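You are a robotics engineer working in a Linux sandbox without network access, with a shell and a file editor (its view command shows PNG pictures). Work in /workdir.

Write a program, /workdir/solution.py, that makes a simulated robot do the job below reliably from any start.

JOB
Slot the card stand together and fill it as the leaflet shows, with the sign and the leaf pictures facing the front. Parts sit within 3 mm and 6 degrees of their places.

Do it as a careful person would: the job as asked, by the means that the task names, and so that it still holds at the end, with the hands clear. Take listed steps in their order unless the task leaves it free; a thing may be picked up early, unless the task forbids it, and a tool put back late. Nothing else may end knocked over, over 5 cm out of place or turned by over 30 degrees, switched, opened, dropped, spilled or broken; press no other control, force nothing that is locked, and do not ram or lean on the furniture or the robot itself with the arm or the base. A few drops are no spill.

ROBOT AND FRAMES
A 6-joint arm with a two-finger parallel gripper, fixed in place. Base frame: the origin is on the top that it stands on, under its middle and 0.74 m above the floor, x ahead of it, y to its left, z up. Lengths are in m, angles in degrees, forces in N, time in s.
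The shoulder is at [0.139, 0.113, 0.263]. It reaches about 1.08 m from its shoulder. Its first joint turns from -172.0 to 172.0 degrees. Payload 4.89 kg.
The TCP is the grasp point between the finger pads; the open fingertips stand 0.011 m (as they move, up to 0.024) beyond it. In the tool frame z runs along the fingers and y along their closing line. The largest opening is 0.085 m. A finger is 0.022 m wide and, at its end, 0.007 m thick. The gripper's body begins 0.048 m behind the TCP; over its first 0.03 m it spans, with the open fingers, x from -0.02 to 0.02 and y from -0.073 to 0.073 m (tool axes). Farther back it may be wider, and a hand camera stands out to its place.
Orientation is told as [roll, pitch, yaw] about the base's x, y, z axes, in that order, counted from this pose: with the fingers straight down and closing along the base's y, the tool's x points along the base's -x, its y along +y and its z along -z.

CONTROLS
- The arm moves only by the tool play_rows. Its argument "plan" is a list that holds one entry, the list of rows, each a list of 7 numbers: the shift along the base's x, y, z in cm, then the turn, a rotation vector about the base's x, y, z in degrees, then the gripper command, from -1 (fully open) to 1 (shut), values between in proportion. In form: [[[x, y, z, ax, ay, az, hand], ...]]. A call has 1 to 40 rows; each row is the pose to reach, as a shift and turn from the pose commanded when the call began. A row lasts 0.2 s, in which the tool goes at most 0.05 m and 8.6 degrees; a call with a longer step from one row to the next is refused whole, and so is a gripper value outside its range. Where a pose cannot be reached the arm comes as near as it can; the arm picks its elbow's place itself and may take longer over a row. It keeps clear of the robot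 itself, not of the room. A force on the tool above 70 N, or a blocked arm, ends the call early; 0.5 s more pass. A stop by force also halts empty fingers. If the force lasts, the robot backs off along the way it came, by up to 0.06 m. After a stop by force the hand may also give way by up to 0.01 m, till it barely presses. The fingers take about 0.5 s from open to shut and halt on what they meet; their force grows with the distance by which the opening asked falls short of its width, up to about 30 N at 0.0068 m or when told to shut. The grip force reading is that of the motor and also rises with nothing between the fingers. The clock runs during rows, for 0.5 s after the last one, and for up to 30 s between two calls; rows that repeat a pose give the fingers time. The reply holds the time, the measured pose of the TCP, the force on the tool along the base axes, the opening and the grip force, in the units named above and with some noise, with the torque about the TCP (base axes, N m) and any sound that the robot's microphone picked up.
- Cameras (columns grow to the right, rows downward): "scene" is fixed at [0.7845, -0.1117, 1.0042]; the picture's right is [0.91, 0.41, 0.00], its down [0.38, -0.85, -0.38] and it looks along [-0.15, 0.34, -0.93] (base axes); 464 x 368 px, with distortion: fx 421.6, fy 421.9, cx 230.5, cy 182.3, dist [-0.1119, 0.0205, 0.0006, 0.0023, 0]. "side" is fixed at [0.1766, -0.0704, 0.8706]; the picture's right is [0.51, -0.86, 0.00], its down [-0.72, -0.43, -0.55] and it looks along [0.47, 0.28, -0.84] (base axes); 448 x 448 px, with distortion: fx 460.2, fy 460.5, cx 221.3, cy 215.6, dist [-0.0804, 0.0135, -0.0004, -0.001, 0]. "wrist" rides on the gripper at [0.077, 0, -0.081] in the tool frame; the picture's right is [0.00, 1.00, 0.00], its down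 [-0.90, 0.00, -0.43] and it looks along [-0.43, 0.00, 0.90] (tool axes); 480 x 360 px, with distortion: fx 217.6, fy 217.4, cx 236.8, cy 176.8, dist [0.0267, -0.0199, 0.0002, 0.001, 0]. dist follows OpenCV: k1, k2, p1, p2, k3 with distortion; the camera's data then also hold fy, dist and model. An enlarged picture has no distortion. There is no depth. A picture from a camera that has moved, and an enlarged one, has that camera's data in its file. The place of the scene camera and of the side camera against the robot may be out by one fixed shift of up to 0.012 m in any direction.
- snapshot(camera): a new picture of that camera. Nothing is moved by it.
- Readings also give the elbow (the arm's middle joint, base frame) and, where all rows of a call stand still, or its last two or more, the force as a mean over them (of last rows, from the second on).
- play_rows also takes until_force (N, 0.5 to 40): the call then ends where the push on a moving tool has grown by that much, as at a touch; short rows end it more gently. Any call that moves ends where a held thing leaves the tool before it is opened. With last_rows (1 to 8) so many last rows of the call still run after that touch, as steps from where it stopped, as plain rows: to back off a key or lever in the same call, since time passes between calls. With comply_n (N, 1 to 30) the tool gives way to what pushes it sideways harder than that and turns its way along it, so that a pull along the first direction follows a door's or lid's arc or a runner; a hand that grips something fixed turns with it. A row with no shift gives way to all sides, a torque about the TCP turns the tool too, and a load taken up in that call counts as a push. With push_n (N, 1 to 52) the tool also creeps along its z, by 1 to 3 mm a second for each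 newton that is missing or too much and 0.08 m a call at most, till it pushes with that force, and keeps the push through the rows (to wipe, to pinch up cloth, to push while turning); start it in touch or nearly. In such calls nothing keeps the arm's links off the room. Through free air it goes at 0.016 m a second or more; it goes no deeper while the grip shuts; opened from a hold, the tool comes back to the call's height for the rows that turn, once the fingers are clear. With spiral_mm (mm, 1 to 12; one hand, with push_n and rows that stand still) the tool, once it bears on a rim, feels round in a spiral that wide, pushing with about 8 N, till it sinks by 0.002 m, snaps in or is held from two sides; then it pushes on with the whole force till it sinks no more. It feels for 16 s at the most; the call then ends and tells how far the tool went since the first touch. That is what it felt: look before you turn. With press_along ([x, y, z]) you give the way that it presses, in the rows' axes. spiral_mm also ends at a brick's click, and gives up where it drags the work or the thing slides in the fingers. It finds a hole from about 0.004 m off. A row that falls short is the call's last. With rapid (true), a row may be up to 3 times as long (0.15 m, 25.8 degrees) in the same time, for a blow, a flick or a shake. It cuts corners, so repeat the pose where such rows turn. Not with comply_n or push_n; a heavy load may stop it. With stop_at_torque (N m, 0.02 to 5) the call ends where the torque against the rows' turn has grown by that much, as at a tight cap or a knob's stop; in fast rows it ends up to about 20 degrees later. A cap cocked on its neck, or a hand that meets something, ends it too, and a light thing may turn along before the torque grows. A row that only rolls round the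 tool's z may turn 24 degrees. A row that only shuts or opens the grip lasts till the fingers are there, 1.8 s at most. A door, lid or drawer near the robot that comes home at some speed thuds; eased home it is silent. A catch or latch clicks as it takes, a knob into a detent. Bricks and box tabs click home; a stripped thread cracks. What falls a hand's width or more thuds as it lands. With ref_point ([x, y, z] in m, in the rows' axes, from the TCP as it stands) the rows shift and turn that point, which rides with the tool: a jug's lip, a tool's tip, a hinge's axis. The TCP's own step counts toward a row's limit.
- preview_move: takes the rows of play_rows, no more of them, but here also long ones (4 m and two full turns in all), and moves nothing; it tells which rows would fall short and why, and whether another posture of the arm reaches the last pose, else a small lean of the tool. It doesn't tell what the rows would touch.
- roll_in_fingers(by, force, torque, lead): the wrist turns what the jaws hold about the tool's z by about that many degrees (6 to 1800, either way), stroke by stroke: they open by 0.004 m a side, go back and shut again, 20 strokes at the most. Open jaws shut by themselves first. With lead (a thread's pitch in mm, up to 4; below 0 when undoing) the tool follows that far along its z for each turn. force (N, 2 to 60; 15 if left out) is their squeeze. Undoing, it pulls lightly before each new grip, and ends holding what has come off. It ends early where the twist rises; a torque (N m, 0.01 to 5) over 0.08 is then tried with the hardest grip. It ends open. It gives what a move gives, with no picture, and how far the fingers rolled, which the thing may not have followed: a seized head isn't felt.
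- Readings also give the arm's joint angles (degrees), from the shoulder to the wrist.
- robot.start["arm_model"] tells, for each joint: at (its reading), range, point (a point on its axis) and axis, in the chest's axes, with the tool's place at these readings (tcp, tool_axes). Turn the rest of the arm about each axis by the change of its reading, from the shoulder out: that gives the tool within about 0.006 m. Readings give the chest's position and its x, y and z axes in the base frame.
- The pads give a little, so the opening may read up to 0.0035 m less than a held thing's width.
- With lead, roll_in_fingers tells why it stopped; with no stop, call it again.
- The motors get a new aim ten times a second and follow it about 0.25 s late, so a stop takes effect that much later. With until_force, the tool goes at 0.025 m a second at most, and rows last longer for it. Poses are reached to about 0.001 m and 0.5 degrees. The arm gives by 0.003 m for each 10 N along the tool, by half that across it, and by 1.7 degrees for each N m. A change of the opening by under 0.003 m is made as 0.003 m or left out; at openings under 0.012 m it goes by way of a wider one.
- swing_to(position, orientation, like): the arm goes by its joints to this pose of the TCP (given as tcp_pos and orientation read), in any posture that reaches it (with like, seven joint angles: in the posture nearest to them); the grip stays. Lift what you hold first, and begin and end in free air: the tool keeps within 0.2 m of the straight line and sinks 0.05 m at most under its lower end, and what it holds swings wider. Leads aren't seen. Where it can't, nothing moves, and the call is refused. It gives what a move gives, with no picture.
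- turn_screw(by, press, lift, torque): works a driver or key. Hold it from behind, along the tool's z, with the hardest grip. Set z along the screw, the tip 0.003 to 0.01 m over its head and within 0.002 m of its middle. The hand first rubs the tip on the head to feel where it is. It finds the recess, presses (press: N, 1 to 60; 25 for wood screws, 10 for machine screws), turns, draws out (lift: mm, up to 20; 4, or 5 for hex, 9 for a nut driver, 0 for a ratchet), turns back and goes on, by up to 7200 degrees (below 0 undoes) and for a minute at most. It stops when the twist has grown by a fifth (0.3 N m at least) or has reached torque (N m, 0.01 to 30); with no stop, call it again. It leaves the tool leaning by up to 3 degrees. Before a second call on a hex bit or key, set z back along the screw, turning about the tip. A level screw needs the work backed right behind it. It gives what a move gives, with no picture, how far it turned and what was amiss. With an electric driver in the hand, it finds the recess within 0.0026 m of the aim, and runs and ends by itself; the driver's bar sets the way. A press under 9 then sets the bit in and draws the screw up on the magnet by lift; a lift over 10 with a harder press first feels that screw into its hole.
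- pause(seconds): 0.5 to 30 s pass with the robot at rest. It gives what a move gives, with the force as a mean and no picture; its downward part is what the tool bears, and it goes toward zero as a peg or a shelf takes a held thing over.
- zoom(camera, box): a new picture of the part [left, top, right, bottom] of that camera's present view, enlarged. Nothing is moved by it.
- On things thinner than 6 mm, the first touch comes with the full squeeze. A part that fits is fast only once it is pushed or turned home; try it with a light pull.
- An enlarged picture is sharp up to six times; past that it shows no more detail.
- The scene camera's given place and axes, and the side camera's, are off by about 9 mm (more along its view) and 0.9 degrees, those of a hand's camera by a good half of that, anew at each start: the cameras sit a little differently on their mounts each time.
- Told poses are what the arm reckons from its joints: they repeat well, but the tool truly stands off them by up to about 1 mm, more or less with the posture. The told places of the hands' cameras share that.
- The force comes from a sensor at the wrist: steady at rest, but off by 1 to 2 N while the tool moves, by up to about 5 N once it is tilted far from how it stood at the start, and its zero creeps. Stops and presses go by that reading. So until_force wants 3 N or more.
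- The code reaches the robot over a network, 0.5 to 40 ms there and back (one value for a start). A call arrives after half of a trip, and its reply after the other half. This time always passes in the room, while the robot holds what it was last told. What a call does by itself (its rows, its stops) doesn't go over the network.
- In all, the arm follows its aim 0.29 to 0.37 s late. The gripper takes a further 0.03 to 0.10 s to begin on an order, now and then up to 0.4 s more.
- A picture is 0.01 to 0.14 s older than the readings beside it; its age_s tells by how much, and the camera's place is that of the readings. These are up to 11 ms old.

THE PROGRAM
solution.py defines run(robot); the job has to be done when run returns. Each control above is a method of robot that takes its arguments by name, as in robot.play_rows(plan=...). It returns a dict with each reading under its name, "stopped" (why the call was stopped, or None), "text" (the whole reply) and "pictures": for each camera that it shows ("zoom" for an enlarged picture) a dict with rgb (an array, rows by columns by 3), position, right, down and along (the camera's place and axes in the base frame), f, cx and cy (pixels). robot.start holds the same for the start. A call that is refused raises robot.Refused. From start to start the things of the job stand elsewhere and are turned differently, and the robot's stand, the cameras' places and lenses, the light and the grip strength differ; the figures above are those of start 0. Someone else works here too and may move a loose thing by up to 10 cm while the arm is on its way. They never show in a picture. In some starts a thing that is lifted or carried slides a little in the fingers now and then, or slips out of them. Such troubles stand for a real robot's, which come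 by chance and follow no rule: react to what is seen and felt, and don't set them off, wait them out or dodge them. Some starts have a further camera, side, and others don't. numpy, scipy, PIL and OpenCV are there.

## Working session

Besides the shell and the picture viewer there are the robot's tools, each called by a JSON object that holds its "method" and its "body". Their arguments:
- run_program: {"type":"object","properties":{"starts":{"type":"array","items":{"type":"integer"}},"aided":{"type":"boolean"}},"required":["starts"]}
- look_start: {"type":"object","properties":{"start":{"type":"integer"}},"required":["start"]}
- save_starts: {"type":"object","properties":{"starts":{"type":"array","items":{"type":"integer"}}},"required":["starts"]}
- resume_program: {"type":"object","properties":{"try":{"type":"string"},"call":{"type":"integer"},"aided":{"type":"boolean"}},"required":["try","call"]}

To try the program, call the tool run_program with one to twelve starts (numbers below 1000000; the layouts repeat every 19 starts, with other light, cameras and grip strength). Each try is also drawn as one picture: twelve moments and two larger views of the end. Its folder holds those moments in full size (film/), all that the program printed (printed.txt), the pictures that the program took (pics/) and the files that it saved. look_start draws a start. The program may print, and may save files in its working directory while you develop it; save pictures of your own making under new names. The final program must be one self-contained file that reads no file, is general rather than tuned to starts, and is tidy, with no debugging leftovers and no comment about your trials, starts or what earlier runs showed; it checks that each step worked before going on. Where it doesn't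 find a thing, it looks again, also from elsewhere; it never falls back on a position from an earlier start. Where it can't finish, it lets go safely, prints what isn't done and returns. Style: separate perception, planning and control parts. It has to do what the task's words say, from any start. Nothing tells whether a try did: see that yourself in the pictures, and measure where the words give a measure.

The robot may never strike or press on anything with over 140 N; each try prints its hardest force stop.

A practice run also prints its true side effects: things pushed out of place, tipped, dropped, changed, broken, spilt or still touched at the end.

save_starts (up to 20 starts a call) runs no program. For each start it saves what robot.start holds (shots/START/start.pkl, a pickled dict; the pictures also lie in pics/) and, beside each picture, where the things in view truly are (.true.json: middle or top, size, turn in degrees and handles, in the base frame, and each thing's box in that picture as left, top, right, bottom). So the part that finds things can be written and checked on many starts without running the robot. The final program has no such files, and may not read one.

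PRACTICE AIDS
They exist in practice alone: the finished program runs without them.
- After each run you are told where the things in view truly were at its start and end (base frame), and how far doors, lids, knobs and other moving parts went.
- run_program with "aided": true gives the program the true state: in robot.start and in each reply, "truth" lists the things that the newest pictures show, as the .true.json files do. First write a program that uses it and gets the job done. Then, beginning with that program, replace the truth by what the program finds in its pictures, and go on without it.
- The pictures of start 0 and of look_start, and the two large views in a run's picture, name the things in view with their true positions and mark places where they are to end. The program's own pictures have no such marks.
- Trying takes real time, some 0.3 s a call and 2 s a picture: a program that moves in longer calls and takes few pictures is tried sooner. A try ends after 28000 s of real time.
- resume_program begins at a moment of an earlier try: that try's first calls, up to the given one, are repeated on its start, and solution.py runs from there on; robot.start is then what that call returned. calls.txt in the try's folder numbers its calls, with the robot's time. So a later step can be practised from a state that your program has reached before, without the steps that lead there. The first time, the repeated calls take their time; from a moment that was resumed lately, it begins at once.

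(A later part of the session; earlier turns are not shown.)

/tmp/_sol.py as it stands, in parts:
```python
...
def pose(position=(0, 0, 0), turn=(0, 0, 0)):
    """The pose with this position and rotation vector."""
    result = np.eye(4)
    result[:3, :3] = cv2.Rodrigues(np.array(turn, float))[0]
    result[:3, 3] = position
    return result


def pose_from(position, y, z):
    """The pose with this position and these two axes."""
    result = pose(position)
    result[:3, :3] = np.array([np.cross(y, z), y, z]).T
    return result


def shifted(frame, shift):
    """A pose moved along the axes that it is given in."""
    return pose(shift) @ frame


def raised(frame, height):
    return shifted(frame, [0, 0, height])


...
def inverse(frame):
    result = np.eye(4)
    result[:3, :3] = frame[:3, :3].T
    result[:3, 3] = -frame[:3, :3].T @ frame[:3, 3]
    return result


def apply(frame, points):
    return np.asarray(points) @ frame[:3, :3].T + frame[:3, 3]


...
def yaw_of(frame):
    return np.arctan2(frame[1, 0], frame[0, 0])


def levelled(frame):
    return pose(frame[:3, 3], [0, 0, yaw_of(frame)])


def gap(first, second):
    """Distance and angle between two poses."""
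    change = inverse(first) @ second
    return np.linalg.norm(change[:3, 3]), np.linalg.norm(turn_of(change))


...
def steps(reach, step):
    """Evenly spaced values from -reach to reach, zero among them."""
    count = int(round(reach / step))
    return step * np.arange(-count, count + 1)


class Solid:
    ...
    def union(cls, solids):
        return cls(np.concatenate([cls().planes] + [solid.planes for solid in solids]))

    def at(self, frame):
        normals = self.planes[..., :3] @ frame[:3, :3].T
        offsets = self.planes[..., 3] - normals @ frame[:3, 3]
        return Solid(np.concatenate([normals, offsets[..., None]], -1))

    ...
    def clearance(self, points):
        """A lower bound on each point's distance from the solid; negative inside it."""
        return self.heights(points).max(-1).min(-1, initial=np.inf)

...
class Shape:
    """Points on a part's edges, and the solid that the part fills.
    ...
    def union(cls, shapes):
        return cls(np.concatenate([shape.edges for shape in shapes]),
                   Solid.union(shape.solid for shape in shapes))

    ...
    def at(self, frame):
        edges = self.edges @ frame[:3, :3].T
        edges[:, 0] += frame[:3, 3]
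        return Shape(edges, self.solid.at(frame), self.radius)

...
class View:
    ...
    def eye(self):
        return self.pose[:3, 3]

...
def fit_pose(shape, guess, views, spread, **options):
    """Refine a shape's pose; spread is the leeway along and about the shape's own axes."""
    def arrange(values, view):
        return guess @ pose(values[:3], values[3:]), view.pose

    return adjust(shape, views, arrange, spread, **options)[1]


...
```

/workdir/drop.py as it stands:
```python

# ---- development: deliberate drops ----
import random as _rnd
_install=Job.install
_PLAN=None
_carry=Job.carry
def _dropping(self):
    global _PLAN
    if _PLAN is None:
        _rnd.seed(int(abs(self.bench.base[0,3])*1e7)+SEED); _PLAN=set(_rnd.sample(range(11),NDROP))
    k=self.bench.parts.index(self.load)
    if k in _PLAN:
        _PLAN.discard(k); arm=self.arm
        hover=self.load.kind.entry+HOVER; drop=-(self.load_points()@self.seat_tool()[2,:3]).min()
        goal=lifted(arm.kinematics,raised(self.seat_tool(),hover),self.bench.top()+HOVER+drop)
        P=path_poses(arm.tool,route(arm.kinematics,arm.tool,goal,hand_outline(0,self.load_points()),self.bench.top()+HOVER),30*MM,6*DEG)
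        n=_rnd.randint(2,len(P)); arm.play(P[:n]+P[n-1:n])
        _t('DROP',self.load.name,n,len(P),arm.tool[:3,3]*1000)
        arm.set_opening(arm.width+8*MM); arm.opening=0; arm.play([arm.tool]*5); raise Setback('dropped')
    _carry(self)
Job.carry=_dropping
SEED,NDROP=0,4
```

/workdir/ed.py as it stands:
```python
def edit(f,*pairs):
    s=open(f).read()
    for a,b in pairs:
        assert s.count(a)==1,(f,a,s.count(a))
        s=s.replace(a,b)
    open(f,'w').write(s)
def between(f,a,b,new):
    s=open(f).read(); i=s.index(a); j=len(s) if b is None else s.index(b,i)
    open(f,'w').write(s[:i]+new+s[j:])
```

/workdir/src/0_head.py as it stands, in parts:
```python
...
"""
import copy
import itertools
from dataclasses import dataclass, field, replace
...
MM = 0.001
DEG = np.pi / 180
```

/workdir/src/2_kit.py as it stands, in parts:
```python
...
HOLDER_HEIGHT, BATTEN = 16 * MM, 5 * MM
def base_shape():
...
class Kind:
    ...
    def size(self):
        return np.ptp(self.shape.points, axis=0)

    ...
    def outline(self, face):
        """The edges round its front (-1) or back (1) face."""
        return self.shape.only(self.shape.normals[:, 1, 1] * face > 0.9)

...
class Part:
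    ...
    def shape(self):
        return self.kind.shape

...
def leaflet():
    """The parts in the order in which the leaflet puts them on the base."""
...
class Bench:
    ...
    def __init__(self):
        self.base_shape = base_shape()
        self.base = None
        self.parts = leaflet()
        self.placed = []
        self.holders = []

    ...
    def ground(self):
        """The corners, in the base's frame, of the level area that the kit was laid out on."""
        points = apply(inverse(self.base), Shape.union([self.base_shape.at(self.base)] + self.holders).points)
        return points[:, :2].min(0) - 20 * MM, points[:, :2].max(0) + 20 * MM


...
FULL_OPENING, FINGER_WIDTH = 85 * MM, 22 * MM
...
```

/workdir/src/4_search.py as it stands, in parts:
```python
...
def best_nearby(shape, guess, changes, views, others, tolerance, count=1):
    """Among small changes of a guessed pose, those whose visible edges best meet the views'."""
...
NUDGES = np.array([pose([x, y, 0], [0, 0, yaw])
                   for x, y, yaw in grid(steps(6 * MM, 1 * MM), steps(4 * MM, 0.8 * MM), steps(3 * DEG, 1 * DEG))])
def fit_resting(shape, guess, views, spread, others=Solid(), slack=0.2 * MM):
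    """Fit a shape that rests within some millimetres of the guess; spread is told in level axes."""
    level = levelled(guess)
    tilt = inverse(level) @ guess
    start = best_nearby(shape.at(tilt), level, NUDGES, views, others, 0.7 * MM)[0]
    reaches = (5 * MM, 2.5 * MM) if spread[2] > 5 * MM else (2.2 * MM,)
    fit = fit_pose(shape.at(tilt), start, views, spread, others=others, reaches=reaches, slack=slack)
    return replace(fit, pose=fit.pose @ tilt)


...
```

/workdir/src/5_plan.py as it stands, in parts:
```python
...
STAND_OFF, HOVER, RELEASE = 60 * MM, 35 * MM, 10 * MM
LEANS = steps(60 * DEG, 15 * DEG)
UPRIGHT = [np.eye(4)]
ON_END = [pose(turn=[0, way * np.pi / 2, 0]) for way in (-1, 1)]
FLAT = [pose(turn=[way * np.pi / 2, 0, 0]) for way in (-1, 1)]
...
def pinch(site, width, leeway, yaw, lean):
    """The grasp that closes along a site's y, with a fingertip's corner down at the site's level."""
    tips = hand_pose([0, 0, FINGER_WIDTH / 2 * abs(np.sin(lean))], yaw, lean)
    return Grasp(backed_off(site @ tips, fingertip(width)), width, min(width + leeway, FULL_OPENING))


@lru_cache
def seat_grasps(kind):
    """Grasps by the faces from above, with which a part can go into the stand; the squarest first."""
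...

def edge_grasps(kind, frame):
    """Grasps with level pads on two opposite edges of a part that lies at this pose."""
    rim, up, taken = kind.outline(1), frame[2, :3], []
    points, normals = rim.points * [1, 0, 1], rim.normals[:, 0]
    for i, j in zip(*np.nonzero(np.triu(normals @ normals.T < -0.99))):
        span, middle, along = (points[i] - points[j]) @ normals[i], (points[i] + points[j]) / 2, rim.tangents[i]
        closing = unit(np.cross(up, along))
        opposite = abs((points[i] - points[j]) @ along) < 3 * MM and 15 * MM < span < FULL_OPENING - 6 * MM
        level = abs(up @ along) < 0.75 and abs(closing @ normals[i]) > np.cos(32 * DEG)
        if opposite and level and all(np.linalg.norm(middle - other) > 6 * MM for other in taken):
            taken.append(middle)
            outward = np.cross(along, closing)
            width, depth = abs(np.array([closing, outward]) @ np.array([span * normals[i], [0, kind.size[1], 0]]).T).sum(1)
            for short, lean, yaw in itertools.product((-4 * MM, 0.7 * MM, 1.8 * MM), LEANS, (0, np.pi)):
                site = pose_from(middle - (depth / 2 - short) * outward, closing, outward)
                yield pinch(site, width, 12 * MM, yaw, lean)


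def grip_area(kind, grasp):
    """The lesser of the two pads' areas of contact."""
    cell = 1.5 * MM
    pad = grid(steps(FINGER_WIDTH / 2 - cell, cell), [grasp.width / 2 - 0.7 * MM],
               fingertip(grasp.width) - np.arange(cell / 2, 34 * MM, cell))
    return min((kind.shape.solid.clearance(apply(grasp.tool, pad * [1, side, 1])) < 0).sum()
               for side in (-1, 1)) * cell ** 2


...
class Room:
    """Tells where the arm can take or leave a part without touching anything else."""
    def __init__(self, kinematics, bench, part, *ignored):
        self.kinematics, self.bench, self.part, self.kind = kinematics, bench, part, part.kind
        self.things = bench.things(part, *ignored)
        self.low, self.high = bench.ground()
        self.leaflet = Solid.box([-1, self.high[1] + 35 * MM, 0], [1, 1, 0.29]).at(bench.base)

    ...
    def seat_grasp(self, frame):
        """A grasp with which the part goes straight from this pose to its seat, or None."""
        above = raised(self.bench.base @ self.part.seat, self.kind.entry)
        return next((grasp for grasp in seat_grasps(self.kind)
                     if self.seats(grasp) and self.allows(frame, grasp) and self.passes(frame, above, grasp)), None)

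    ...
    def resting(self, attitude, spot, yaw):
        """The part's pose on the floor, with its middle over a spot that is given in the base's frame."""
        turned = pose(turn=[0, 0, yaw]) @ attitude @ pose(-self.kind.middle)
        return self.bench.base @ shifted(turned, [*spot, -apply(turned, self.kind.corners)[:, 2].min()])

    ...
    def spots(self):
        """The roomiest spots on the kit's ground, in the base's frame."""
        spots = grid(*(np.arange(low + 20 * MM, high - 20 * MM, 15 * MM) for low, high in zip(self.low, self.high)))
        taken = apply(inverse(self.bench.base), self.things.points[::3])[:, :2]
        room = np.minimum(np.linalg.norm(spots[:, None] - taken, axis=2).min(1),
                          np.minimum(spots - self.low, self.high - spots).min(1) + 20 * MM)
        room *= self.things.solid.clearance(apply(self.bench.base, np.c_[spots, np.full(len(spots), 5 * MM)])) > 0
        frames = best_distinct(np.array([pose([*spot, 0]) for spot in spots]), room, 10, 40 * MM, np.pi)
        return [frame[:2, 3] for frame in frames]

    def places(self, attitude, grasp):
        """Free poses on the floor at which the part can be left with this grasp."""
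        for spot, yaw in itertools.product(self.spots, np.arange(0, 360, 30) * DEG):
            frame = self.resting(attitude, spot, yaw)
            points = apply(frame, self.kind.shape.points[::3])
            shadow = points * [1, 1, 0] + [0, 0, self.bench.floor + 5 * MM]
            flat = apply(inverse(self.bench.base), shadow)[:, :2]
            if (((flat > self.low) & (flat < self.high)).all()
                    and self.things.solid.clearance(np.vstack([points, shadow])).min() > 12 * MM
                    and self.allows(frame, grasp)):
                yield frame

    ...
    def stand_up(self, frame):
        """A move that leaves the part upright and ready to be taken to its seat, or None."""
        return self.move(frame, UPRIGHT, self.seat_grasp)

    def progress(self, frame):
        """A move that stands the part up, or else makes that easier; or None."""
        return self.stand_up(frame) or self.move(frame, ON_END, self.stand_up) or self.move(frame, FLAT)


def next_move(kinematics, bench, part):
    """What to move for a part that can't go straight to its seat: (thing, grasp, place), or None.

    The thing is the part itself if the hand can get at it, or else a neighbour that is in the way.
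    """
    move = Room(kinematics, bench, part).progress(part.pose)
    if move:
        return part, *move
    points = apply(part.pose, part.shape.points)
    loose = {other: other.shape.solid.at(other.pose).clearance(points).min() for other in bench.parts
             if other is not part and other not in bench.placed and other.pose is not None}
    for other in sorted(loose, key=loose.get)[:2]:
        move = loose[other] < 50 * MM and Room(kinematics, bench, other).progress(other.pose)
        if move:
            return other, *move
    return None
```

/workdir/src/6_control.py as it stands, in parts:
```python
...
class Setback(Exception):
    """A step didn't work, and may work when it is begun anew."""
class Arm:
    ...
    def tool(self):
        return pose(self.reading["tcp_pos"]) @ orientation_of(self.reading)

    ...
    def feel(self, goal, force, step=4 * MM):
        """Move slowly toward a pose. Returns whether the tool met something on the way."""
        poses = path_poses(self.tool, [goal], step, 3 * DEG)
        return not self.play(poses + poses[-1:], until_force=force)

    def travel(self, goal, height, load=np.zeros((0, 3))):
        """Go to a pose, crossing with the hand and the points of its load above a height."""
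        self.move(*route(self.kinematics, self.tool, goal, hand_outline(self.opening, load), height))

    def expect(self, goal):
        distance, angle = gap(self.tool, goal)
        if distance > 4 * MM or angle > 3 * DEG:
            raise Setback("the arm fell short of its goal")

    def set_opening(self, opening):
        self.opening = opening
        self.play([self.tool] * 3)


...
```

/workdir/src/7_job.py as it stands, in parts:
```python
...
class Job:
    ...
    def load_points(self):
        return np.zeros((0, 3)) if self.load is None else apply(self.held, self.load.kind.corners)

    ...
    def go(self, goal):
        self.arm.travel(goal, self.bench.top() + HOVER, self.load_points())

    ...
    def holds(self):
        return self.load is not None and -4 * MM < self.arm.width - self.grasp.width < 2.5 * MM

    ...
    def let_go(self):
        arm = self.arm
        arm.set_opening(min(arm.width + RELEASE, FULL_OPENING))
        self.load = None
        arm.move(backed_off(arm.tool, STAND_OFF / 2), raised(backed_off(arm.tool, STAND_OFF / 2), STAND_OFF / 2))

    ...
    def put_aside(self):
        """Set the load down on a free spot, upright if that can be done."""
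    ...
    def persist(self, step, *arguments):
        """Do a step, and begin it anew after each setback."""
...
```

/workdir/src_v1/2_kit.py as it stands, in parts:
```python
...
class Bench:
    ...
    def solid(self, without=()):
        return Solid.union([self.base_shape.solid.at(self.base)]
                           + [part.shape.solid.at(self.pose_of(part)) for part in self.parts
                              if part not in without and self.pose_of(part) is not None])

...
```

```bash
cd /workdir; cat src/7_job.py; cat dev.py devb.py tr.sh t30.py; ls runs | tail -20
```

```text
# ======================================================================================
# Control: the job
# ======================================================================================

class Impasse(Exception):
    """The job can't go on."""


class Job:
    ATTEMPTS, MOVES = 10, 6
    CALIBRATION_VIEWS = [(0.27, 0, 0), (0.27, 0, 25), (0.27, 90, 25), (0.24, 90, -10), (0.27, 45, 20)]
    SIDES = [[(yaw, lean) for yaw in (75, 60, 45, 30) for lean in (10, 22, 32)],
             [(yaw, lean) for yaw in (5, -20) for lean in (10, 22, 32)],
             [(40, -14), (40, -4), (115, 10), (-50, 15), (40, 42)]]
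    LOOKOUTS = [(-0.24, -0.02), (0.24, -0.02), (0, -0.05), (-0.25, 0.15), (0.25, 0.15), (-0.25, -0.2), (0.25, -0.2)]
    PUSHES = [(0, 10), (0, 16), (2 * MM, 10), (-2 * MM, 10)]

    def __init__(self, robot):
        self.robot = robot
        self.arm = Arm(robot)
        self.eyes = Eyes(robot, self.arm)
        self.bench = Bench()
        self.home = self.arm.tool
        self.load = None  # the part in the fingers
        self.grasp = None  # how it was taken
        self.held = None  # its pose in the tool's frame
        self.refusals = 0  # how often it didn't go in since it was taken

    def load_points(self):
        return np.zeros((0, 3)) if self.load is None else apply(self.held, self.load.kind.corners)

    def load_solid(self):
        return Solid() if self.load is None else self.load.shape.solid.at(self.arm.tool @ self.held)

    def go(self, goal):
        self.arm.travel(goal, self.bench.top() + HOVER, self.load_points())

    def viewpoints(self, target, choices):
        return viewpoints(self.arm.kinematics, target, yaw_of(self.bench.base), choices)

    def room(self, part):
        return Room(self.arm.kinematics, self.bench, part)

    # Finding things

    def likely_spots(self):
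        """Places to look for the base: those that the fixed cameras suggest, then all in reach."""
        for camera in ("scene", "side"):
            if camera in self.robot.start["pictures"]:
                picture = self.robot.snapshot(camera=camera)["pictures"][camera]
                yield from (spot[:3, 3] for spot in spot_base(self.bench.base_shape, View(picture)))
        for radius, heading in grid([0.72, 0.47], steps(60 * DEG, 20 * DEG)):
            yield np.array([radius * np.cos(heading), radius * np.sin(heading), 10 * MM])

    def find_base(self):
        for spot in self.likely_spots():
            heading = np.arctan2(spot[1], spot[0])
            for tool in viewpoints(self.arm.kinematics, spot, heading, [(0.36, 0, 10), (0.36, 0, 25)])[:1]:
                self.arm.travel(tool, 0.32)
                fit = find_stand(self.bench, [self.eyes.look()], pose(spot), 0.15, UNCALIBRATED)
                if fit:
                    self.bench.base = levelled(fit.pose)
                    return
        raise Setback("the base wasn't found")

    def calibrate(self):
        """Find how the hand camera sits by looking at the base from several sides."""
        bench, sightings, views = self.bench, [], []
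        for tool in self.viewpoints(apply(bench.base, [0, 0, BASE_HEIGHT]), self.CALIBRATION_VIEWS):
            self.go(tool)
            view = self.eyes.look_at(apply(bench.base, bench.base_shape.points), margin=22)
            fit = find_stand(bench, [view], bench.base, 0.04, UNCALIBRATED)
            if not fit:
                raise Setback("the base wasn't where it had been")
            sightings.append(fit.pose)
            views.append(view)
        if len(views) < 3:
            raise Setback("the base is out of reach")
        camera, fit = calibrate(bench.base_shape, views, sightings)
        if fit.support < 0.9:
            raise Setback("the views of the base don't agree")
        self.eyes.camera, bench.base = camera, fit.pose

    def look_around(self, points, distance):
        """Views of these points from up to three sides, with the fingers kept above the kit."""
        target, views = (points.min(0) + points.max(0)) / 2, []
        distance = max(distance, self.bench.top() + 0.15 - target[2]) + 0.06 * (self.load is not None)
        for side in self.SIDES:
            for tool in self.viewpoints(target, [(distance, yaw, lean) for yaw, lean in side])[:1]:
                self.go(tool)
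                views.append(self.eyes.look_at(points, margin=8))
        return views

    def look_over(self, place):
        return self.look_around(apply(place, grid([-0.14, 0.14], [-0.13, 0.13], [0.04])), 0.36)

    def look_closely(self, part, frame):
        return self.look_around(apply(frame, part.kind.corners), 0.25)

    def lookouts(self, hints=()):
        """Level poses to search around, with views of each: under the hinted positions, then all round."""
        base = self.bench.base
        places = [shifted(base, [*(hint - base[:3, 3])[:2], 0]) for hint in hints]
        for place in places + [base @ pose([x, y, 0]) for x, y in self.LOOKOUTS]:
            views = self.look_over(place)
            if len(views) > 1:
                yield place, views

    def survey(self):
        self.find_base()
        self.calibrate()
        bench = self.bench
        for place, views in self.lookouts():
            for part in bench.parts:
                if part.pose is None:
                    part.pose = find_delivered(bench, part, views, place)
                    if part.pose is not None:
                        bench.holders.append(part.kind.holder.at(levelled(part.pose)))
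            if all(part.pose is not None for part in bench.parts):
                return

    def lose(self, part, *positions):
        """Forget where a part is, and note where to look for it first."""
        part.hints = [*positions, apply(part.pose, part.kind.middle)]
        part.pose = None

    def search(self, part):
        for place, views in self.lookouts(part.hints):
            fit = find_fallen(self.bench, part, views, place)
            fit = fit and refit_fallen(self.bench, part, fit.pose, self.look_closely(part, fit.pose))
            if fit:
                part.pose, part.hints = fit.pose, []
                return
        raise Impasse(f"the {part.name} wasn't found")

    def sight_stand(self):
        """Measure the stand from where the hand is; if it has been moved, look around for it."""
        bench = self.bench
        view = self.eyes.look_at(apply(bench.base, bench.frame().points), margin=8)
        fit = find_stand(bench, [view], bench.base, 0, held=self.load_solid())
        if fit:
            bench.base = levelled(fit.pose)
            return
        fit = find_stand(bench, self.look_over(bench.base), bench.base, 0.16)
        if fit:
            bench.base = levelled(fit.pose)
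        raise Setback("the stand wasn't where it had been")

    # Taking and leaving parts

    def holds(self):
        return self.load is not None and -4 * MM < self.arm.width - self.grasp.width < 2.5 * MM

    def pick(self, part, grasp):
        arm = self.arm
        arm.opening = grasp.opening
        self.go(backed_off(part.pose @ grasp.tool, STAND_OFF))
        views = [self.eyes.look_at(apply(part.pose, part.kind.corners))]
        fit = fit_resting(part.shape, part.pose, views, IN_A_HOLDER, self.bench.things(part).solid)
        if fit.support < 0.55:
            self.lose(part)
            raise Setback(f"the {part.name} wasn't where it had been")
        part.pose = fit.pose
        goal = part.pose @ grasp.tool
        arm.move(backed_off(goal, 45 * MM))
        if arm.feel(goal, 8, step=5 * MM) and gap(arm.tool, goal)[0] > 3 * MM:
            arm.move(backed_off(goal, STAND_OFF))
            self.lose(part)
            raise Setback(f"the fingers met something at the {part.name}")
        arm.move(goal)
        arm.set_opening(0)
        held = inverse(arm.tool) @ part.pose
        self.load, self.grasp, self.held, self.refusals = part, grasp, pinched(held) if grasp.by_faces else held, 0
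        if not self.holds():
            raise Setback(f"the fingers missed the {part.name}")
        arm.move(raised(arm.tool, HOLDER_HEIGHT + 8 * MM), step=8 * MM)

    def let_go(self):
        arm = self.arm
        arm.set_opening(min(arm.width + RELEASE, FULL_OPENING))
        self.load = None
        arm.move(backed_off(arm.tool, STAND_OFF / 2), raised(backed_off(arm.tool, STAND_OFF / 2), STAND_OFF / 2))

    def measure_load(self):
        views = self.eyes.look_at_ends(self.load.shape.at(self.arm.tool @ self.held))
        fit = fit_held(self.load, self.held, views)
        if fit.support > 0.6:
            self.held = fit.pose

    def set_down(self, place):
        """Leave the load on the floor at this pose."""
        arm, part = self.arm, self.load
        self.go(raised(place @ inverse(self.held), HOVER))
        self.measure_load()
        goal = place @ inverse(self.held)
        arm.move(raised(goal, HOVER))
        if not arm.feel(raised(goal, 4 * MM), 4, step=5 * MM):
            arm.feel(raised(goal, -12 * MM), 4, step=1 * MM)
        part.pose = place
        self.let_go()
        fit = refit_fallen(self.bench, part, place, self.look_closely(part, place))
        if fit is None:
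            self.lose(part)
            raise Setback(f"the {part.name} didn't stay as it was set down")
        part.pose = fit.pose

    def put_aside(self):
        """Set the load down on a free spot, upright if that can be done."""
        room, grasp = self.room(self.load), replace(self.grasp, tool=inverse(self.held))
        places = (place for attitude in UPRIGHT + FLAT + ON_END for place in room.places(attitude, grasp))
        place = next(places, None)
        if place is None:
            raise Impasse(f"there is no room to set the {self.load.name} down")
        self.set_down(place)

    def fetch(self, part):
        """Take a part so that it can go to its seat, standing it up first if need be."""
        for _ in range(self.MOVES):
            for lost in self.bench.parts:
                if lost.pose is None and (lost is part or lost.hints):
                    self.search(lost)
            if self.bench.is_seated(part, part.pose):
                return
            grasp = self.room(part).seat_grasp(part.pose)
            if grasp:
                self.pick(part, grasp)
                return
            move = next_move(self.arm.kinematics, self.bench, part)
            if move is None:
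                raise Impasse(f"the hand can't get at the {part.name}")
            thing, grasp, place = move
            self.pick(thing, grasp)
            self.set_down(place)
        raise Setback(f"the {part.name} isn't upright yet")

    # Putting parts on the stand

    def seat_tool(self):
        """The tool's pose at which the load is in its seat."""
        return self.bench.base @ self.load.seat @ inverse(self.held)

    def carry(self):
        """Bring the load over its seat, and measure it and the stand from the same spot."""
        arm = self.arm
        hover = self.load.kind.entry + HOVER
        drop = -(self.load_points() @ self.seat_tool()[2, :3]).min()
        self.go(lifted(arm.kinematics, raised(self.seat_tool(), hover), self.bench.top() + HOVER + drop))
        if arm.tool[2, 3] > self.seat_tool()[2, 3] + hover + 20 * MM:
            self.sight_stand()
            arm.move(raised(self.seat_tool(), hover))
        self.measure_load()
        self.sight_stand()

    def insert(self):
        """Lower the load until it bears. Where that is too high, push harder, then a little aside."""
        arm, part, goal = self.arm, self.load, self.seat_tool()
        self.refusals += 1
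        for above in (12, 7, 4, 2.5):
            if arm.feel(raised(goal, part.kind.entry + above * MM), 8, step=5 * MM):
                break
        for aside, force in self.PUSHES:
            target = shifted(goal, aside * (self.bench.base @ part.seat)[:3, 0])
            if aside:
                arm.feel(raised(target, arm.tool[2, 3] - goal[2, 3] + 3 * MM), 8)
            if not self.holds():
                raise Setback(f"the {part.name} slipped out")
            bears = arm.feel(raised(target, -16 * MM), force, step=3 * MM)
            if bears and arm.tool[2, 3] < goal[2, 3] + 2 * MM:
                return
        arm.move(raised(arm.tool, part.kind.entry), step=8 * MM)
        raise Setback(f"the {part.name} didn't go in")

    def confirm(self, part):
        """See whether a part that has been let go is in its seat; in doubt, look from other sides."""
        seat = part.pose = self.bench.base @ part.seat
        if not (seems_seated(self.bench, part, [self.eyes.look_at(apply(seat, part.kind.corners))])
                or seems_seated(self.bench, part, self.look_closely(part, seat))):
            self.lose(part)
            raise Setback(f"the {part.name} isn't in its place")

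    def tidy_hand(self, part):
        """After a setback, keep hold only of this part, and only in a grip that may yet seat it."""
        if self.load is not None and not self.holds():
            self.lose(self.load, self.arm.tool[:3, 3])
            self.let_go()
        if self.load is not None and not (self.load is part and self.grasp.by_faces and self.refusals < 2
                                          and slant(inverse(self.held)) < 45 * DEG):
            self.put_aside()

    def install(self, part):
        self.tidy_hand(part)
        if self.load is None:
            self.fetch(part)
        if self.load is part:
            self.carry()
            self.insert()
            self.let_go()
            self.confirm(part)
        self.bench.placed.append(part)

    def persist(self, step, *arguments):
        """Do a step, and begin it anew after each setback."""
        for _ in range(self.ATTEMPTS):
            try:
                return step(*arguments)
            except (Setback, self.robot.Refused) as setback:
                print(f"Setback: {setback}")
        raise Impasse("there were too many setbacks")

    def run(self):
        self.persist(self.survey)
        for part in self.bench.parts:
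            self.persist(self.install, part)
        self.go(self.home)


def run(robot):
    try:
        Job(robot).run()
    except Impasse as impasse:
        print("Not done:", impasse)
import glob,pickle,cv2,numpy as np,os
np.set_printoptions(precision=2,suppress=True,linewidth=170)
_src=''.join(open(f).read() for f in sorted(glob.glob('/workdir/src/[0-9]*.py')))
open('/tmp/_sol.py','w').write(_src)
exec(compile(_src,'/tmp/_sol.py','exec'))
from mont import mont
def overlay(view,placed,others=Solid(),scale=2,img=None,col=(0,255,0)):
    im=cv2.resize(view.rgb[:,:,::-1],None,fx=scale,fy=scale,interpolation=cv2.INTER_CUBIC) if img is None else img
    s=view.visible(placed,others)
    if s.any():
        px,n=view.across(placed.points[s],placed.tangents[s]); o=view.find_edges(px,n,2.5)
        for p,k in zip(px,o):
            cv2.circle(im,tuple(int(v) for v in ((p+.5)*scale-.5)*16),20,col if abs(k)<1.2 else (0,0,255),-1,cv2.LINE_AA,4)
    return im
def fmt(T): return np.r_[T[:3,3]*1000,turn_of(T)/DEG]
def tool_of(l):
    T=np.eye(4); T[:3,:3]=l['R']; T[:3,3]=l['p']; return T
def load(run): return pickle.load(open(f'/workdir/runs/{run}/log.pkl','rb'))
def shots(run):
    out=[]; last=None
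    for i,(n,k,r) in enumerate(load(run)):
        if 'tcp_pos' in r: last=r
        if n in('snapshot','zoom'):
            out.append(dict(i=i,cam=k['camera'],box=k.get('box'),pic=list(r['pictures'].values())[0],tool=pose(last['tcp_pos'])@orientation_of(last),width=last['width'],truth=r.get('truth')))
    return out
def bgr(s): return s['pic']['rgb'][:,:,::-1].copy()
def pv(t): return pose(np.array(t[:3])*MM,np.array(t[3:])*DEG)
class Run:
    def __init__(s,run):
        import re
        s.L=load(run); s.S={x['i']:x for x in shots(run)}; st=s.L[0][2]
        s.told=inverse(pose(st['tcp_pos'])@orientation_of(st))@told_pose(st['pictures']['wrist']); s.camera=s.told
        s.trace=open(f'/workdir/runs/{run}/trace.txt').read()
        if os.path.exists(f'/workdir/runs/{run}/cal.npy'): s.camera,s.base=np.load(f'/workdir/runs/{run}/cal.npy')
    def view(s,i):
        x=s.S[i]; T=told_pose(x['pic'])@inverse(s.told); T[:3,3]=x['tool'][:3,3]
        return View(x['pic'],T,s.camera,finger_solid(x['width']))
    def tool(s,i):
        while 'tcp_pos' not in s.L[i][2]: i-=1
        return pose(s.L[i][2]['tcp_pos'])@orientation_of(s.L[i][2])
    def truth(s,i):
        while not s.L[i][2].get('truth'): i-=1
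        return s.L[i][2]['truth']
from dev import *
import time
def nominal(R,placed=0):
    b=Bench(); b.base=R.base
    for p,(x,y,a) in zip(b.parts,[(-135,-24,90),(-190,-24,90),(-295,-150,0),(-295,-90,0),(-295,-30,0),(-295,30,0),(-295,90,0),(305,-93,0),(165,37,0),(165,-93,0),(305,37,0)]):
        p.pose=b.base@pv([x,y,0,0,0,a]); b.holders.append(p.kind.holder.at(p.pose))
    b.placed=b.parts[:placed]
    return b,Kinematics(R.L[0][2])
#!/bin/bash
grep -v "delivered\|  stand 0\|fit seems\|seated True\|  held 0.[89]\|  held 1\|fit pick 0.[89]\|fit pick 1\|picked w" runs/$1/trace.txt | cut -c1-190
from devb import *
for run in ('013_start20','013_start24','013_start25','011_start16','013_start21'):
    R=Run(run); b,K=nominal(R); t=time.time(); out=[]
    for p in b.parts:
        g=Room(K,b,p).seat_grasp(p.pose); out.append(None if g is None else (round(slant(g.tool)/DEG),round(1000*apply(g.tool,[0,0,fingertip(g.width)])[0]),int(g.tool[0,0]>0))); b.placed.append(p)
    print(out,round(time.time()-t,1))
R=Run('013_start20')
for k,T in ((3,pv([-30,-130,3,90,0,0])),(1,pv([-60,-130,3,90,0,0])),(7,pv([0,-110,7.5,90,0,0]))):
    b,K=nominal(R,k); p=b.parts[k]; p.pose=b.base@T
    for n in range(3):
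        t=time.time(); g=Room(K,b,p).seat_grasp(p.pose)
        if g: print('  ready'); break
        r=next_move(K,b,p)
        print(p.name,None if r is None else (r[0].name,r[1].by_faces,round(r[1].width*1000),round(slant(r[0].pose@r[1].tool)/DEG),round(slant(r[2]@r[1].tool)/DEG),round(grip_area(r[0].kind,r[1])*1e6),fmt(inverse(b.base)@r[2]),r[1].tool[:3,3]*1000),round(time.time()-t,1))
        if r is None: break
        r[0].pose=r[2]
011_start16
011_start17
011_start18
011_start5
011_start7
011_start9
012_start9
013_start12
013_start13
013_start15
013_start19
013_start20
013_start21
013_start22
013_start23
013_start24
013_start25
014_start26
014_start27
014_start28
```

```bash
cd /workdir; for d in runs/0{08,09,10,11,12,13,14}*; do if grep -q "STOP" $d/trace.txt 2>/dev/null; then echo "--- $d"; grep -n -B3 "STOP" $d/trace.txt | grep "==\|STOP\|DROP" | cut -c1-220 | head -8; fi; done
```

```text
--- runs/008_start0
16:[37]    STOP stopped in row 3: the force on the tool changed by as much as was asked; the commanded pose now lies on the row's line, as far along as the tool got [0.6947, 0.2482, 0.1219] [-0.9, 0.8, 0.7] 0.0059
21:[47]    STOP stopped in row 3: the force on the tool changed by as much as was asked; the commanded pose now lies on the row's line, as far along as the tool got [0.6939, 0.2478, 0.1216] [0.1, 0.4, 0.4] 0.0059
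26:[57]    STOP stopped in row 3: the force on the tool changed by as much as was asked; the commanded pose now lies on the row's line, as far along as the tool got [0.6938, 0.248, 0.1215] [-0.4, 0.5, 0.6] 0.0059
--- runs/009_start0
174:[37]    STOP stopped in row 7: the force on the tool changed by as much as was asked; the commanded pose now lies on the row's line, as far along as the tool got [0.6958, 0.2475, 0.1112] [-1.3, 0.7, 1.0] 0.0059
182:[56]    STOP stopped in row 7: the force on the tool changed by as much as was asked; the commanded pose now lies on the row's line, as far along as the tool got [0.6233, 0.247, 0.1101] [0.0, 0.2, 0.7] 0.0059
190:[75]    STOP stopped in row 14: the force on the tool changed by as much as was asked; the commanded pose now lies on the row's line, as far along as the tool got [0.6595, 0.1833, 0.1041] [-0.5, 1.2, 1.0] 0.0059
198:[94]    STOP stopped in row 14: the force on the tool changed by as much as was asked; the commanded pose now lies on the row's line, as far along as the tool got [0.6591, 0.2092, 0.1242] [-0.1, 0.7, 2.4] 0.0059
220:[151]    STOP stopped in row 14: the force on the tool changed by as much as was asked; the commanded pose now lies on the row's line, as far along as the tool got [0.6612, 0.2875, 0.1833] [-0.9, -0.4, 1.9] 0.0059
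228:[170]    STOP stopped in row 17: the force on the tool changed by as much as was asked; the commanded pose now lies on the row's line, as far along as the tool got [0.6529, 0.1959, 0.1649] [-1.0, 0.3, 2.3] 0.0148
243:[208]    STOP stopped in row 17: the force on the tool changed by as much as was asked; the commanded pose now lies on the row's line, as far along as the tool got [0.6597, 0.2487, 0.2029] [-1.0, 0.2, 1.6] 0.0148
251:[227]    STOP stopped in row 17: the force on the tool changed by as much as was asked; the commanded pose now lies on the row's line, as far along as the tool got [0.652, 0.2747, 0.224] [-0.4, 0.2, 1.2] 0.0148
--- runs/010_start1
85-[264] == purple card box [-46.   0.  86.] 26
88:[272]    STOP stopped in row 7: the held thing left the tool; the commanded pose is now the measured one [0.9822, 0.2669, 0.2621] [-0.5, 1.6, -0.2] 0.0
--- runs/010_start2
45-[133] == plain rail 3 [ 0.  0. 64.] 0
48:[140]    STOP stopped in row 5: the held thing left the tool; the commanded pose is now the measured one [0.465, 0.2618, 0.0974] [-0.1, -0.3, 0.3] 0.0
--- runs/011_start13
10-[20] == right stepped side [10.  0. 82.] 0
13:[28]    STOP stopped in row 6: the held thing left the tool; the commanded pose is now the measured one [0.6466, 0.2111, 0.2424] [0.0, 0.0, -0.4] 0.0
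--- runs/011_start15
70-[210] == purple card box [-46.   0.  86.] 26
73:[218]    STOP stopped in row 9: the held thing left the tool; the commanded pose is now the measured one [0.9313, 0.2493, 0.2824] [0.1, 0.8, 0.1] 0.0
--- runs/013_start13
22-[42] == left stepped side [10.  0. 82.] 0
25:[50]    STOP stopped in row 14: the held thing left the tool; the commanded pose is now the measured one [0.7252, 0.2369, 0.2764] [-0.4, 0.1, -0.5] 0.0
--- runs/013_start15
46-[84] == plain rail 1 [ 0.  0. 64.] 0
49:[92]    STOP stopped in row 6: the held thing left the tool; the commanded pose is now the measured one [0.4682, 0.1316, 0.2329] [-0.1, -0.3, 0.2] 0.0
--- runs/014_start26
96-[211] == plain rail 2 [ 0.  0. 64.] 0
99:[219]    STOP stopped in row 7: the held thing left the tool; the commanded pose is now the measured one [0.421, -0.1339, 0.2595] [-0.1, -0.4, 0.5] 0.0
--- runs/014_start28
36-[63] == left stepped side [10.  0. 82.] 0
39:[71]    STOP stopped in row 12: the held thing left the tool; the commanded pose is now the measured one [0.67, 0.2363, 0.2772] [0.9, -0.7, 0.7] 0.0
60-[126] == left stepped side [34. 18. 74.] 75
62:[133]    STOP stopped in row 4: the held thing left the tool; the commanded pose is now the measured one [0.7002, 0.0809, 0.0544] [-0.3, -1.5, -0.5] 0.0231
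324-[822] == green card box [11.  0. 84.] 0
326:[829]    STOP stopped in row 4: the held thing left the tool; the commanded pose is now the measured one [0.6602, 0.0995, 0.1168] [0.2, -0.7, 0.0] 0.0
383-[990] == green card box [11.  0. 84.] 0
386:[998]    STOP stopped in row 10: the held thing left the tool; the commanded pose is now the measured one [0.6584, 0.1005, 0.2986] [0.7, -1.4, -0.6] 0.0
```

```bash
cd /workdir; ./tr.sh 014_start27 | tail -60
```

```text
[13] calibrate [ 70.7  -3.8 -72.8] [759.9  230.61   8.63   0.     0.    -0.07] 1.00/940/17
[25] == right stepped side [10.  0. 82.] 0
[46]   insert 8 [ 1.61 -0.18  1.14 -0.1   0.08  0.02] [0.9, -1.5, 1.6]
[46]   let go 0.0061 c=[795.78 239.3   94.45] up=[-0. -0.  1.] yaw=90 [0.9, -1.5, 1.6]
[49] == left stepped side [10.  0. 82.] 0
[67]   insert 5 [ 0.34 -0.51  1.05 -0.2  -0.12  0.19] [-0.3, -0.5, 2.0]
[67]   let go 0.0061 c=[724.06 238.98  94.57] up=[ 0. -0.  1.] yaw=90 [-0.3, -0.5, 2.0]
[70] == sign rail [ 0.  0. 64.] 0
[78] DROP sign rail 11 19 [588.3 125.1 258.1]
[79]    SOUND heard thud
[80] install RAISED Setback('dropped')
[80]   let go 0.0 c=[587.73 125.32 224.49] up=[-0.  0.  1.] yaw=0 [-0.3, -0.2, 0.6]
[88]    find_fallen sign rail 0.98/266/23 c=[588.   124.96  39.68] up=[ 0.01 -0.    1.  ] yaw=0 5s
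[94]    refit_fallen sign rail 1.00/299/27 c=[587.78 125.45  39.15] up=[0. 0. 1.] yaw=0 1s
[94] == sign rail [ 0.  0. 64.] 0
[96]     fit pick 0.71/28/8 
[112]   insert 5 [ 0.5  -0.14  0.44 -0.3  -0.31 -0.29] [-0.3, 0.4, 1.2]
[112]   let go 0.0061 c=[760.58 185.88  70.05] up=[ 0.01 -0.01  1.  ] yaw=-0 [-0.3, 0.4, 1.2]
[115] == plain rail 1 [ 0.  0. 64.] 0
[133]   insert 5 [ 0.66  0.4   1.07  0.1  -0.25 -0.08] [-0.2, -0.3, 2.2]
[133]   let go 0.0061 c=[760.71 211.75  90.54] up=[0. 0. 1.] yaw=-0 [-0.2, -0.3, 2.2]
[136] == plain rail 2 [ 0.  0. 64.] 0
[160] insert RAISED Setback("the plain rail 2 didn't go in")
[160] install RAISED Setback("the plain rail 2 didn't go in")
[177] insert RAISED Setback("the plain rail 2 didn't go in")
[177] install RAISED Setback("the plain rail 2 didn't go in")
[181]   let go 0.0061 c=[649.36 104.03  42.52] up=[-0. -0.  1.] yaw=0 [-0.1, -0.1, 0.8]
[189]    refit_fallen plain rail 2 1.00/288/27 c=[649.54 104.02  39.4 ] up=[0. 0. 1.] yaw=0 1s
[189] == plain rail 2 [ 0.  0. 64.] 0
[207]   insert 5 [ 0.27  0.04  0.46 -0.3  -0.16  0.06] [0.0, 0.2, 2.1]
[207]   let go 0.0061 c=[760.4  237.62 109.96] up=[ 0.   -0.01  1.  ] yaw=0 [0.0, 0.2, 2.1]
[210] == plain rail 3 [ 0.  0. 64.] 0
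[218] DROP plain rail 3 15 19 [686.3 262.8 258.7]
[220] install RAISED Setback('dropped')
[220]   let go 0.0 c=[686.25 262.68 224.68] up=[ 0. -0.  1.] yaw=0 [-0.6, -0.4, 0.4]
[228]    find_fallen plain rail 3 0.93/231/21 c=[678.04 263.15 122.15] up=[0.24 0.01 0.97] yaw=0 7s
[234]    refit_fallen plain rail 3 0.96/245/25 c=[678.03 263.43 121.97] up=[0.24 0.   0.97] yaw=0 1s
[234] == plain rail 3 [ 0.  0. 64.] 0
[246]    SOUND heard thud
[249] install RAISED Setback("the stand wasn't where it had been")
[257] install RAISED Setback("the stand wasn't where it had been")
[265] install RAISED Setback("the stand wasn't where it had been")
[273] install RAISED Setback("the stand wasn't where it had been")
[281] install RAISED Setback("the stand wasn't where it had been")
[289] install RAISED Setback("the stand wasn't where it had been")
[297] install RAISED Setback("the stand wasn't where it had been")
[305] install RAISED Setback("the stand wasn't where it had been")
[313] install RAISED Setback("the stand wasn't where it had been")
```

```bash
cd /workdir; cat > e1.py <<'EOF'
from ed import *
edit('src/0_head.py',("import copy\n","import contextlib\nimport copy\n"))
edit('src/2_kit.py',
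("""        self.base = None
        self.parts = leaflet()""","""        self.base = None
        self.mat = None  # where the base stood at first, amid the kit
        self.parts = leaflet()"""),
("""        \"\"\"The corners, in the base's frame, of the level area that the kit was laid out on.\"\"\"
        points = apply(inverse(self.base), Shape.union([self.base_shape.at(self.base)] + self.holders).points)""",
"""        \"\"\"The corners, in the mat's frame, of the level area that the kit was laid out on.\"\"\"
        points = apply(inverse(self.mat), Shape.union([self.base_shape.at(self.mat)] + self.holders).points)"""))
edit('src/4_search.py',
("""    start = best_nearby(shape.at(tilt), level, NUDGES, views, others, 0.7 * MM)[0]
    reaches = (5 * MM, 2.5 * MM) if spread[2] > 5 * MM else (2.2 * MM,)
    fit = fit_pose(shape.at(tilt), start, views, spread, others=others, reaches=reaches, slack=slack)
    return replace(fit, pose=fit.pose @ tilt)""",
"""    starts = [level] + best_nearby(shape.at(tilt), level, NUDGES, views, others, 0.7 * MM)
    reaches = (5 * MM, 2.5 * MM) if spread[2] > 5 * MM else (2.2 * MM,)
    fits = [fit_pose(shape.at(tilt), start, views, spread, others=others, reaches=reaches, slack=slack)
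            for start in starts]
    best = max(fits, key=lambda fit: fit.merit - 2 * gap(level, fit.pose)[0] / spread[0])
    return replace(best, pose=best.pose @ tilt)"""))
between('src/5_plan.py','def edge_grasps','def grip_area','''def opposite_edges(kind):
    """Pairs of points across which the jaws reach: their middle, the way across, and the span."""
    rim, pairs = kind.outline(1), []
    points, normals = rim.points * [1, 0, 1], rim.normals[:, 0]
    for i, j in zip(*np.nonzero(np.triu(normals @ normals.T < -0.99))):
        span, middle = (points[i] - points[j]) @ normals[i], (points[i] + points[j]) / 2
        if (abs((points[i] - points[j]) @ rim.tangents[i]) < 3 * MM and 15 * MM < span < FULL_OPENING - 6 * MM
                and all(np.linalg.norm(middle - other) > 6 * MM for other, _, _ in pairs)):
            pairs.append((middle, normals[i], span))
    return pairs


def edge_grasps(kind, frame):
    """Grasps on opposite edges of a part that lies at this pose, square to it or nearer to level."""
    up, thickness = frame[2, :3], kind.size[1]
    top = np.array([0, np.copysign(1, up[1]), 0])
    for middle, across, span in opposite_edges(kind):
        rising = across * np.copysign(1, across @ up)
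        tilt = np.arctan2(rising @ up, top @ up)
        for roll in np.arange(0, min(tilt + 7 * DEG, 31 * DEG), 15 * DEG):
            closing, outward = np.cos(roll) * rising - np.sin(roll) * top, np.sin(roll) * rising + np.cos(roll) * top
            width = span * np.cos(roll) + thickness * np.sin(roll)
            shoulder = (thickness * top - span * rising) @ outward / 2
            for overlap, lean, yaw in itertools.product(OVERLAPS, LEANS, (0, np.pi)):
                site = pose_from(middle + (shoulder - overlap) * outward, closing, outward)
                yield pinch(site, width, 12 * MM, yaw, lean)


''')
edit('src/5_plan.py',
("LEANS = steps(60 * DEG, 15 * DEG)\n","LEANS = steps(60 * DEG, 15 * DEG)\nOVERLAPS = np.array([3, 4.3, 5.3, 9, 14]) * MM\n"),
("def opposite_edges(kind):","@lru_cache\ndef opposite_edges(kind):"),
("[1, 1, 0.29]).at(bench.base)","[1, 1, 0.29]).at(bench.mat)"),
("with its middle over a spot that is given in the base's frame","with its middle over a spot that is given in the mat's frame"),
("return self.bench.base @ shifted(turned,","return self.bench.mat @ shifted(turned,"),
("The roomiest spots on the kit's ground, in the base's frame.","The roomiest spots on the kit's ground, in the mat's frame."),
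("taken = apply(inverse(self.bench.base), self.things","taken = apply(inverse(self.bench.mat), self.things"),
("clearance(apply(self.bench.base, np.c_[spots","clearance(apply(self.bench.mat, np.c_[spots"),
("flat = apply(inverse(self.bench.base), shadow)","flat = apply(inverse(self.bench.mat), shadow)"),
("""        return self.stand_up(frame) or self.move(frame, ON_END, self.stand_up) or self.move(frame, FLAT)
""","""        return (self.stand_up(frame) or self.move(frame, ON_END, self.stand_up)
                or self.move(frame, FLAT) or self.move(frame, [frame]))
"""),
("""        move = loose[other] < 50 * MM and Room(kinematics, bench, other).progress(other.pose)
        if move:
            return other, *move
    return None
""","""        freed = Room(kinematics, bench, part, other)
        if loose[other] < 60 * MM and (freed.seat_grasp(part.pose) or freed.progress(part.pose)):
            room = Room(kinematics, bench, other)
            move = room.move(other.pose, UPRIGHT + FLAT, lambda place: gap(place, part.pose)[0] > 0.15)
            if move:
                return other, *move
    return None


def unwedging(bench, part):
    \"\"\"The turn that squares up a plate which hangs askew on the stand, and would lift the stand along.\"\"\"
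    frame, stand = part.pose, bench.frame().solid.at(bench.base)
    points = apply(frame, part.shape.points)
    touching = points[stand.clearance(points) < 2 * MM]
    if not len(touching) or abs(frame[2, 1]) > 0.25:
        return np.eye(4)
    tilt = (np.arctan2(frame[2, 0], frame[2, 2]) + np.pi / 4) % (np.pi / 2) - np.pi / 4
    pivot = touching[touching[:, 2].argmax()]
    turn = pose(pivot, tilt * frame[:3, 1]) @ pose(-pivot)
    turned = apply(turn, points)
    free = min(stand.clearance(turned).min(), turned[:, 2].min() - bench.floor) > -2.5 * MM
    return turn if free else np.eye(4)
"""))
between('src/6_control.py','    def expect(self, goal)','    def set_opening','')
edit('src/7_job.py',
("""        self.arm.travel(goal, self.bench.top() + HOVER, self.load_points())""",
"""        height = self.FIRST_HEIGHT if self.bench.base is None else self.bench.top() + HOVER
        self.arm.travel(goal, height, self.load_points())"""),
("    ATTEMPTS, MOVES = 10, 6\n","    ATTEMPTS, MOVES = 10, 6\n    FIRST_HEIGHT = 0.32\n"),
("self.arm.travel(tool, 0.32)","self.arm.travel(tool, self.FIRST_HEIGHT)"),
("yaw_of(self.bench.base), choices)","yaw_of(self.bench.mat), choices)"),
("""                    self.bench.base = levelled(fit.pose)
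                    return
        raise Setback("the base wasn't found")""","""                    self.bench.base = self.bench.mat = levelled(fit.pose)
                    return
        raise Setback("the base wasn't found")"""),
("self.eyes.camera, bench.base = camera, fit.pose","self.eyes.camera, bench.base, bench.mat = camera, fit.pose, fit.pose"),
("""        base = self.bench.base
        places = [shifted(base, [*(hint - base[:3, 3])[:2], 0]) for hint in hints]
        for place in places + [base @ pose([x, y, 0]) for x, y in self.LOOKOUTS]:""",
"""        mat = self.bench.mat
        places = [shifted(mat, [*(hint - mat[:3, 3])[:2], 0]) for hint in hints]
        for place in places + [mat @ pose([x, y, 0]) for x, y in self.LOOKOUTS]:"""),
("""        arm.move(raised(arm.tool, HOLDER_HEIGHT + 8 * MM), step=8 * MM)
""","""        squared = unwedging(self.bench, part) @ arm.tool
        arm.move(squared, raised(squared, HOLDER_HEIGHT + 8 * MM), step=8 * MM)
"""),
("""        if fit.support > 0.6:
            self.held = fit.pose""","""        if fit.support > 0.6 and (self.grasp.by_faces or gap(fit.pose, self.held)[1] > 3 * DEG):
            self.held = fit.pose"""),
("PUSHES = [(0, 10), (0, 16), (2 * MM, 10), (-2 * MM, 10)]","PUSHES = [(0, 10, 2 * MM), (0, 16, 4.5 * MM), (2 * MM, 10, 4.5 * MM), (-2 * MM, 10, 4.5 * MM)]"),
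("for aside, force in self.PUSHES:","for aside, force, tolerance in self.PUSHES:"),
("arm.tool[2, 3] < goal[2, 3] + 2 * MM:","arm.tool[2, 3] < goal[2, 3] + tolerance:"),
("for attitude in UPRIGHT + FLAT + ON_END for place","for attitude in attitudes for place"),
("""        places = (place for attitude""","""        attitudes = UPRIGHT + FLAT + ON_END + [self.arm.tool @ self.held]
        places = (place for attitude"""),
)
between('src/7_job.py','    def run(self):',None,'''    def withdraw(self):
        """Set down what is still in the fingers, if need be on the spot, and take the hand away."""
        troubles = Setback, Impasse, self.robot.Refused
        with contextlib.suppress(*troubles):
            if self.holds():
                self.put_aside()
        with contextlib.suppress(*troubles):
            if self.holds():
                self.arm.feel(raised(self.arm.tool, self.bench.floor - self.arm.tool[2, 3]), 4)
                self.let_go()
            self.go(self.home)

    def run(self):
        bench = self.bench
        try:
            self.persist(self.survey)
            for part in bench.parts:
                self.persist(self.install, part)
        except Impasse as impasse:
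            left = ", ".join(part.name for part in bench.parts if part not in bench.placed)
            print(f"Stopped, because {impasse}. Not in place: {left}.")
        finally:
            self.withdraw()


def run(robot):
    Job(robot).run()
''')
EOF
python e1.py && sed -i 's/b=Bench(); b.base=R.base/b=Bench(); b.base=b.mat=R.base/' devb.py && ./build.sh rec.py drop.py && time python t30.py; cat t31.py
```

```text
2051 solution.py
[(0, 10, 0), (0, 10, 0), (0, 0, 0), (0, 0, 0), (0, 0, 0), (0, 0, 0), (0, 0, 0), (23, 0, 0), (8, 36, 0), (0, 0, 0), (30, -12, 0)] 4.0
[(0, 10, 0), (0, 10, 0), (0, 0, 0), (0, 0, 0), (0, 0, 0), (0, 0, 0), (0, 0, 0), (8, 0, 0), (0, 24, 0), (0, 0, 0), (14, 0, 0)] 1.4
[(0, 10, 0), (0, 10, 0), (0, 0, 0), (0, 0, 0), (0, 0, 0), (0, 0, 0), (0, 0, 0), (8, 0, 0), (0, 24, 0), (0, 0, 0), (14, 0, 0)] 1.6
[(0, 10, 0), (0, 10, 0), (0, 0, 0), (0, 0, 0), (0, 0, 0), (0, 0, 0), (0, 0, 0), (26, 0, 0), (8, 36, 0), (0, 0, 0), (30, -12, 0)] 3.7
[(0, 10, 0), (0, 10, 0), (0, 0, 0), (0, 0, 0), (0, 0, 0), (0, 0, 0), (0, 0, 0), (26, 0, 0), (8, 36, 0), (0, 0, 0), (30, -12, 0)] 2.7
plain rail 1 ('plain rail 1', np.False_, 60, 15, 75, 47, array([ -80.  , -128.5 ,   68.  , -127.28,    0.  ,  127.28]), array([-7.1 , 18.65, 30.  ])) 3.2
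plain rail 1 ('plain rail 1', np.True_, 6, 45, 45, 292, array([-110. , -128.5,    0. ,    0. ,    0. ,  150. ]), array([-8.94,  0.  , 66.74])) 2.6
  ready
left stepped side ('left stepped side', np.False_, 63, 15, 75, 47, array([-110. , -128.5,    0. ,    0. ,    0. ,  180. ]), array([33.68, 18.05, 73.84])) 2.2
  ready
red card box ('red card box', np.False_, 78, 30, 60, 191, array([-143.77, -148.  ,   54.  ,  -23.51,   87.75,   23.51]), array([-4.52, 10.78, 39.  ])) 3.0
red card box ('red card box', np.True_, 15, 30, 60, 331, array([-110. , -128.5,    0. ,    0. ,    0. ,    0. ]), array([-9.25,  0.  , 81.45])) 1.1
  ready
from devb import *
R=Run('013_start20'); b,K=nominal(R,3); p=b.parts[3]; r=Room(K,b,p)
print([(s*1000).round() for s in r.spots],r.low,r.high)
g=seat_grasps(RAIL)[0]; above=raised(b.base@p.seat,p.kind.entry)
for s in r.spots[:4]:
  for yaw in (0,30,150,180):
    f=r.resting(np.eye(4),s,yaw*DEG)
    print(s*1000,yaw,[(int(r.allows(f,g)),int(r.seats(g.tool)),int(r.passes(f,above,g))) for g in seat_grasps(RAIL)[:2]],[None if (j:=K.solve(f@g.tool)) is None else round(j[5]/DEG) for g in seat_grasps(RAIL)[:2]])
real	0m27.655s
user	0m27.418s
sys	0m0.674s
```

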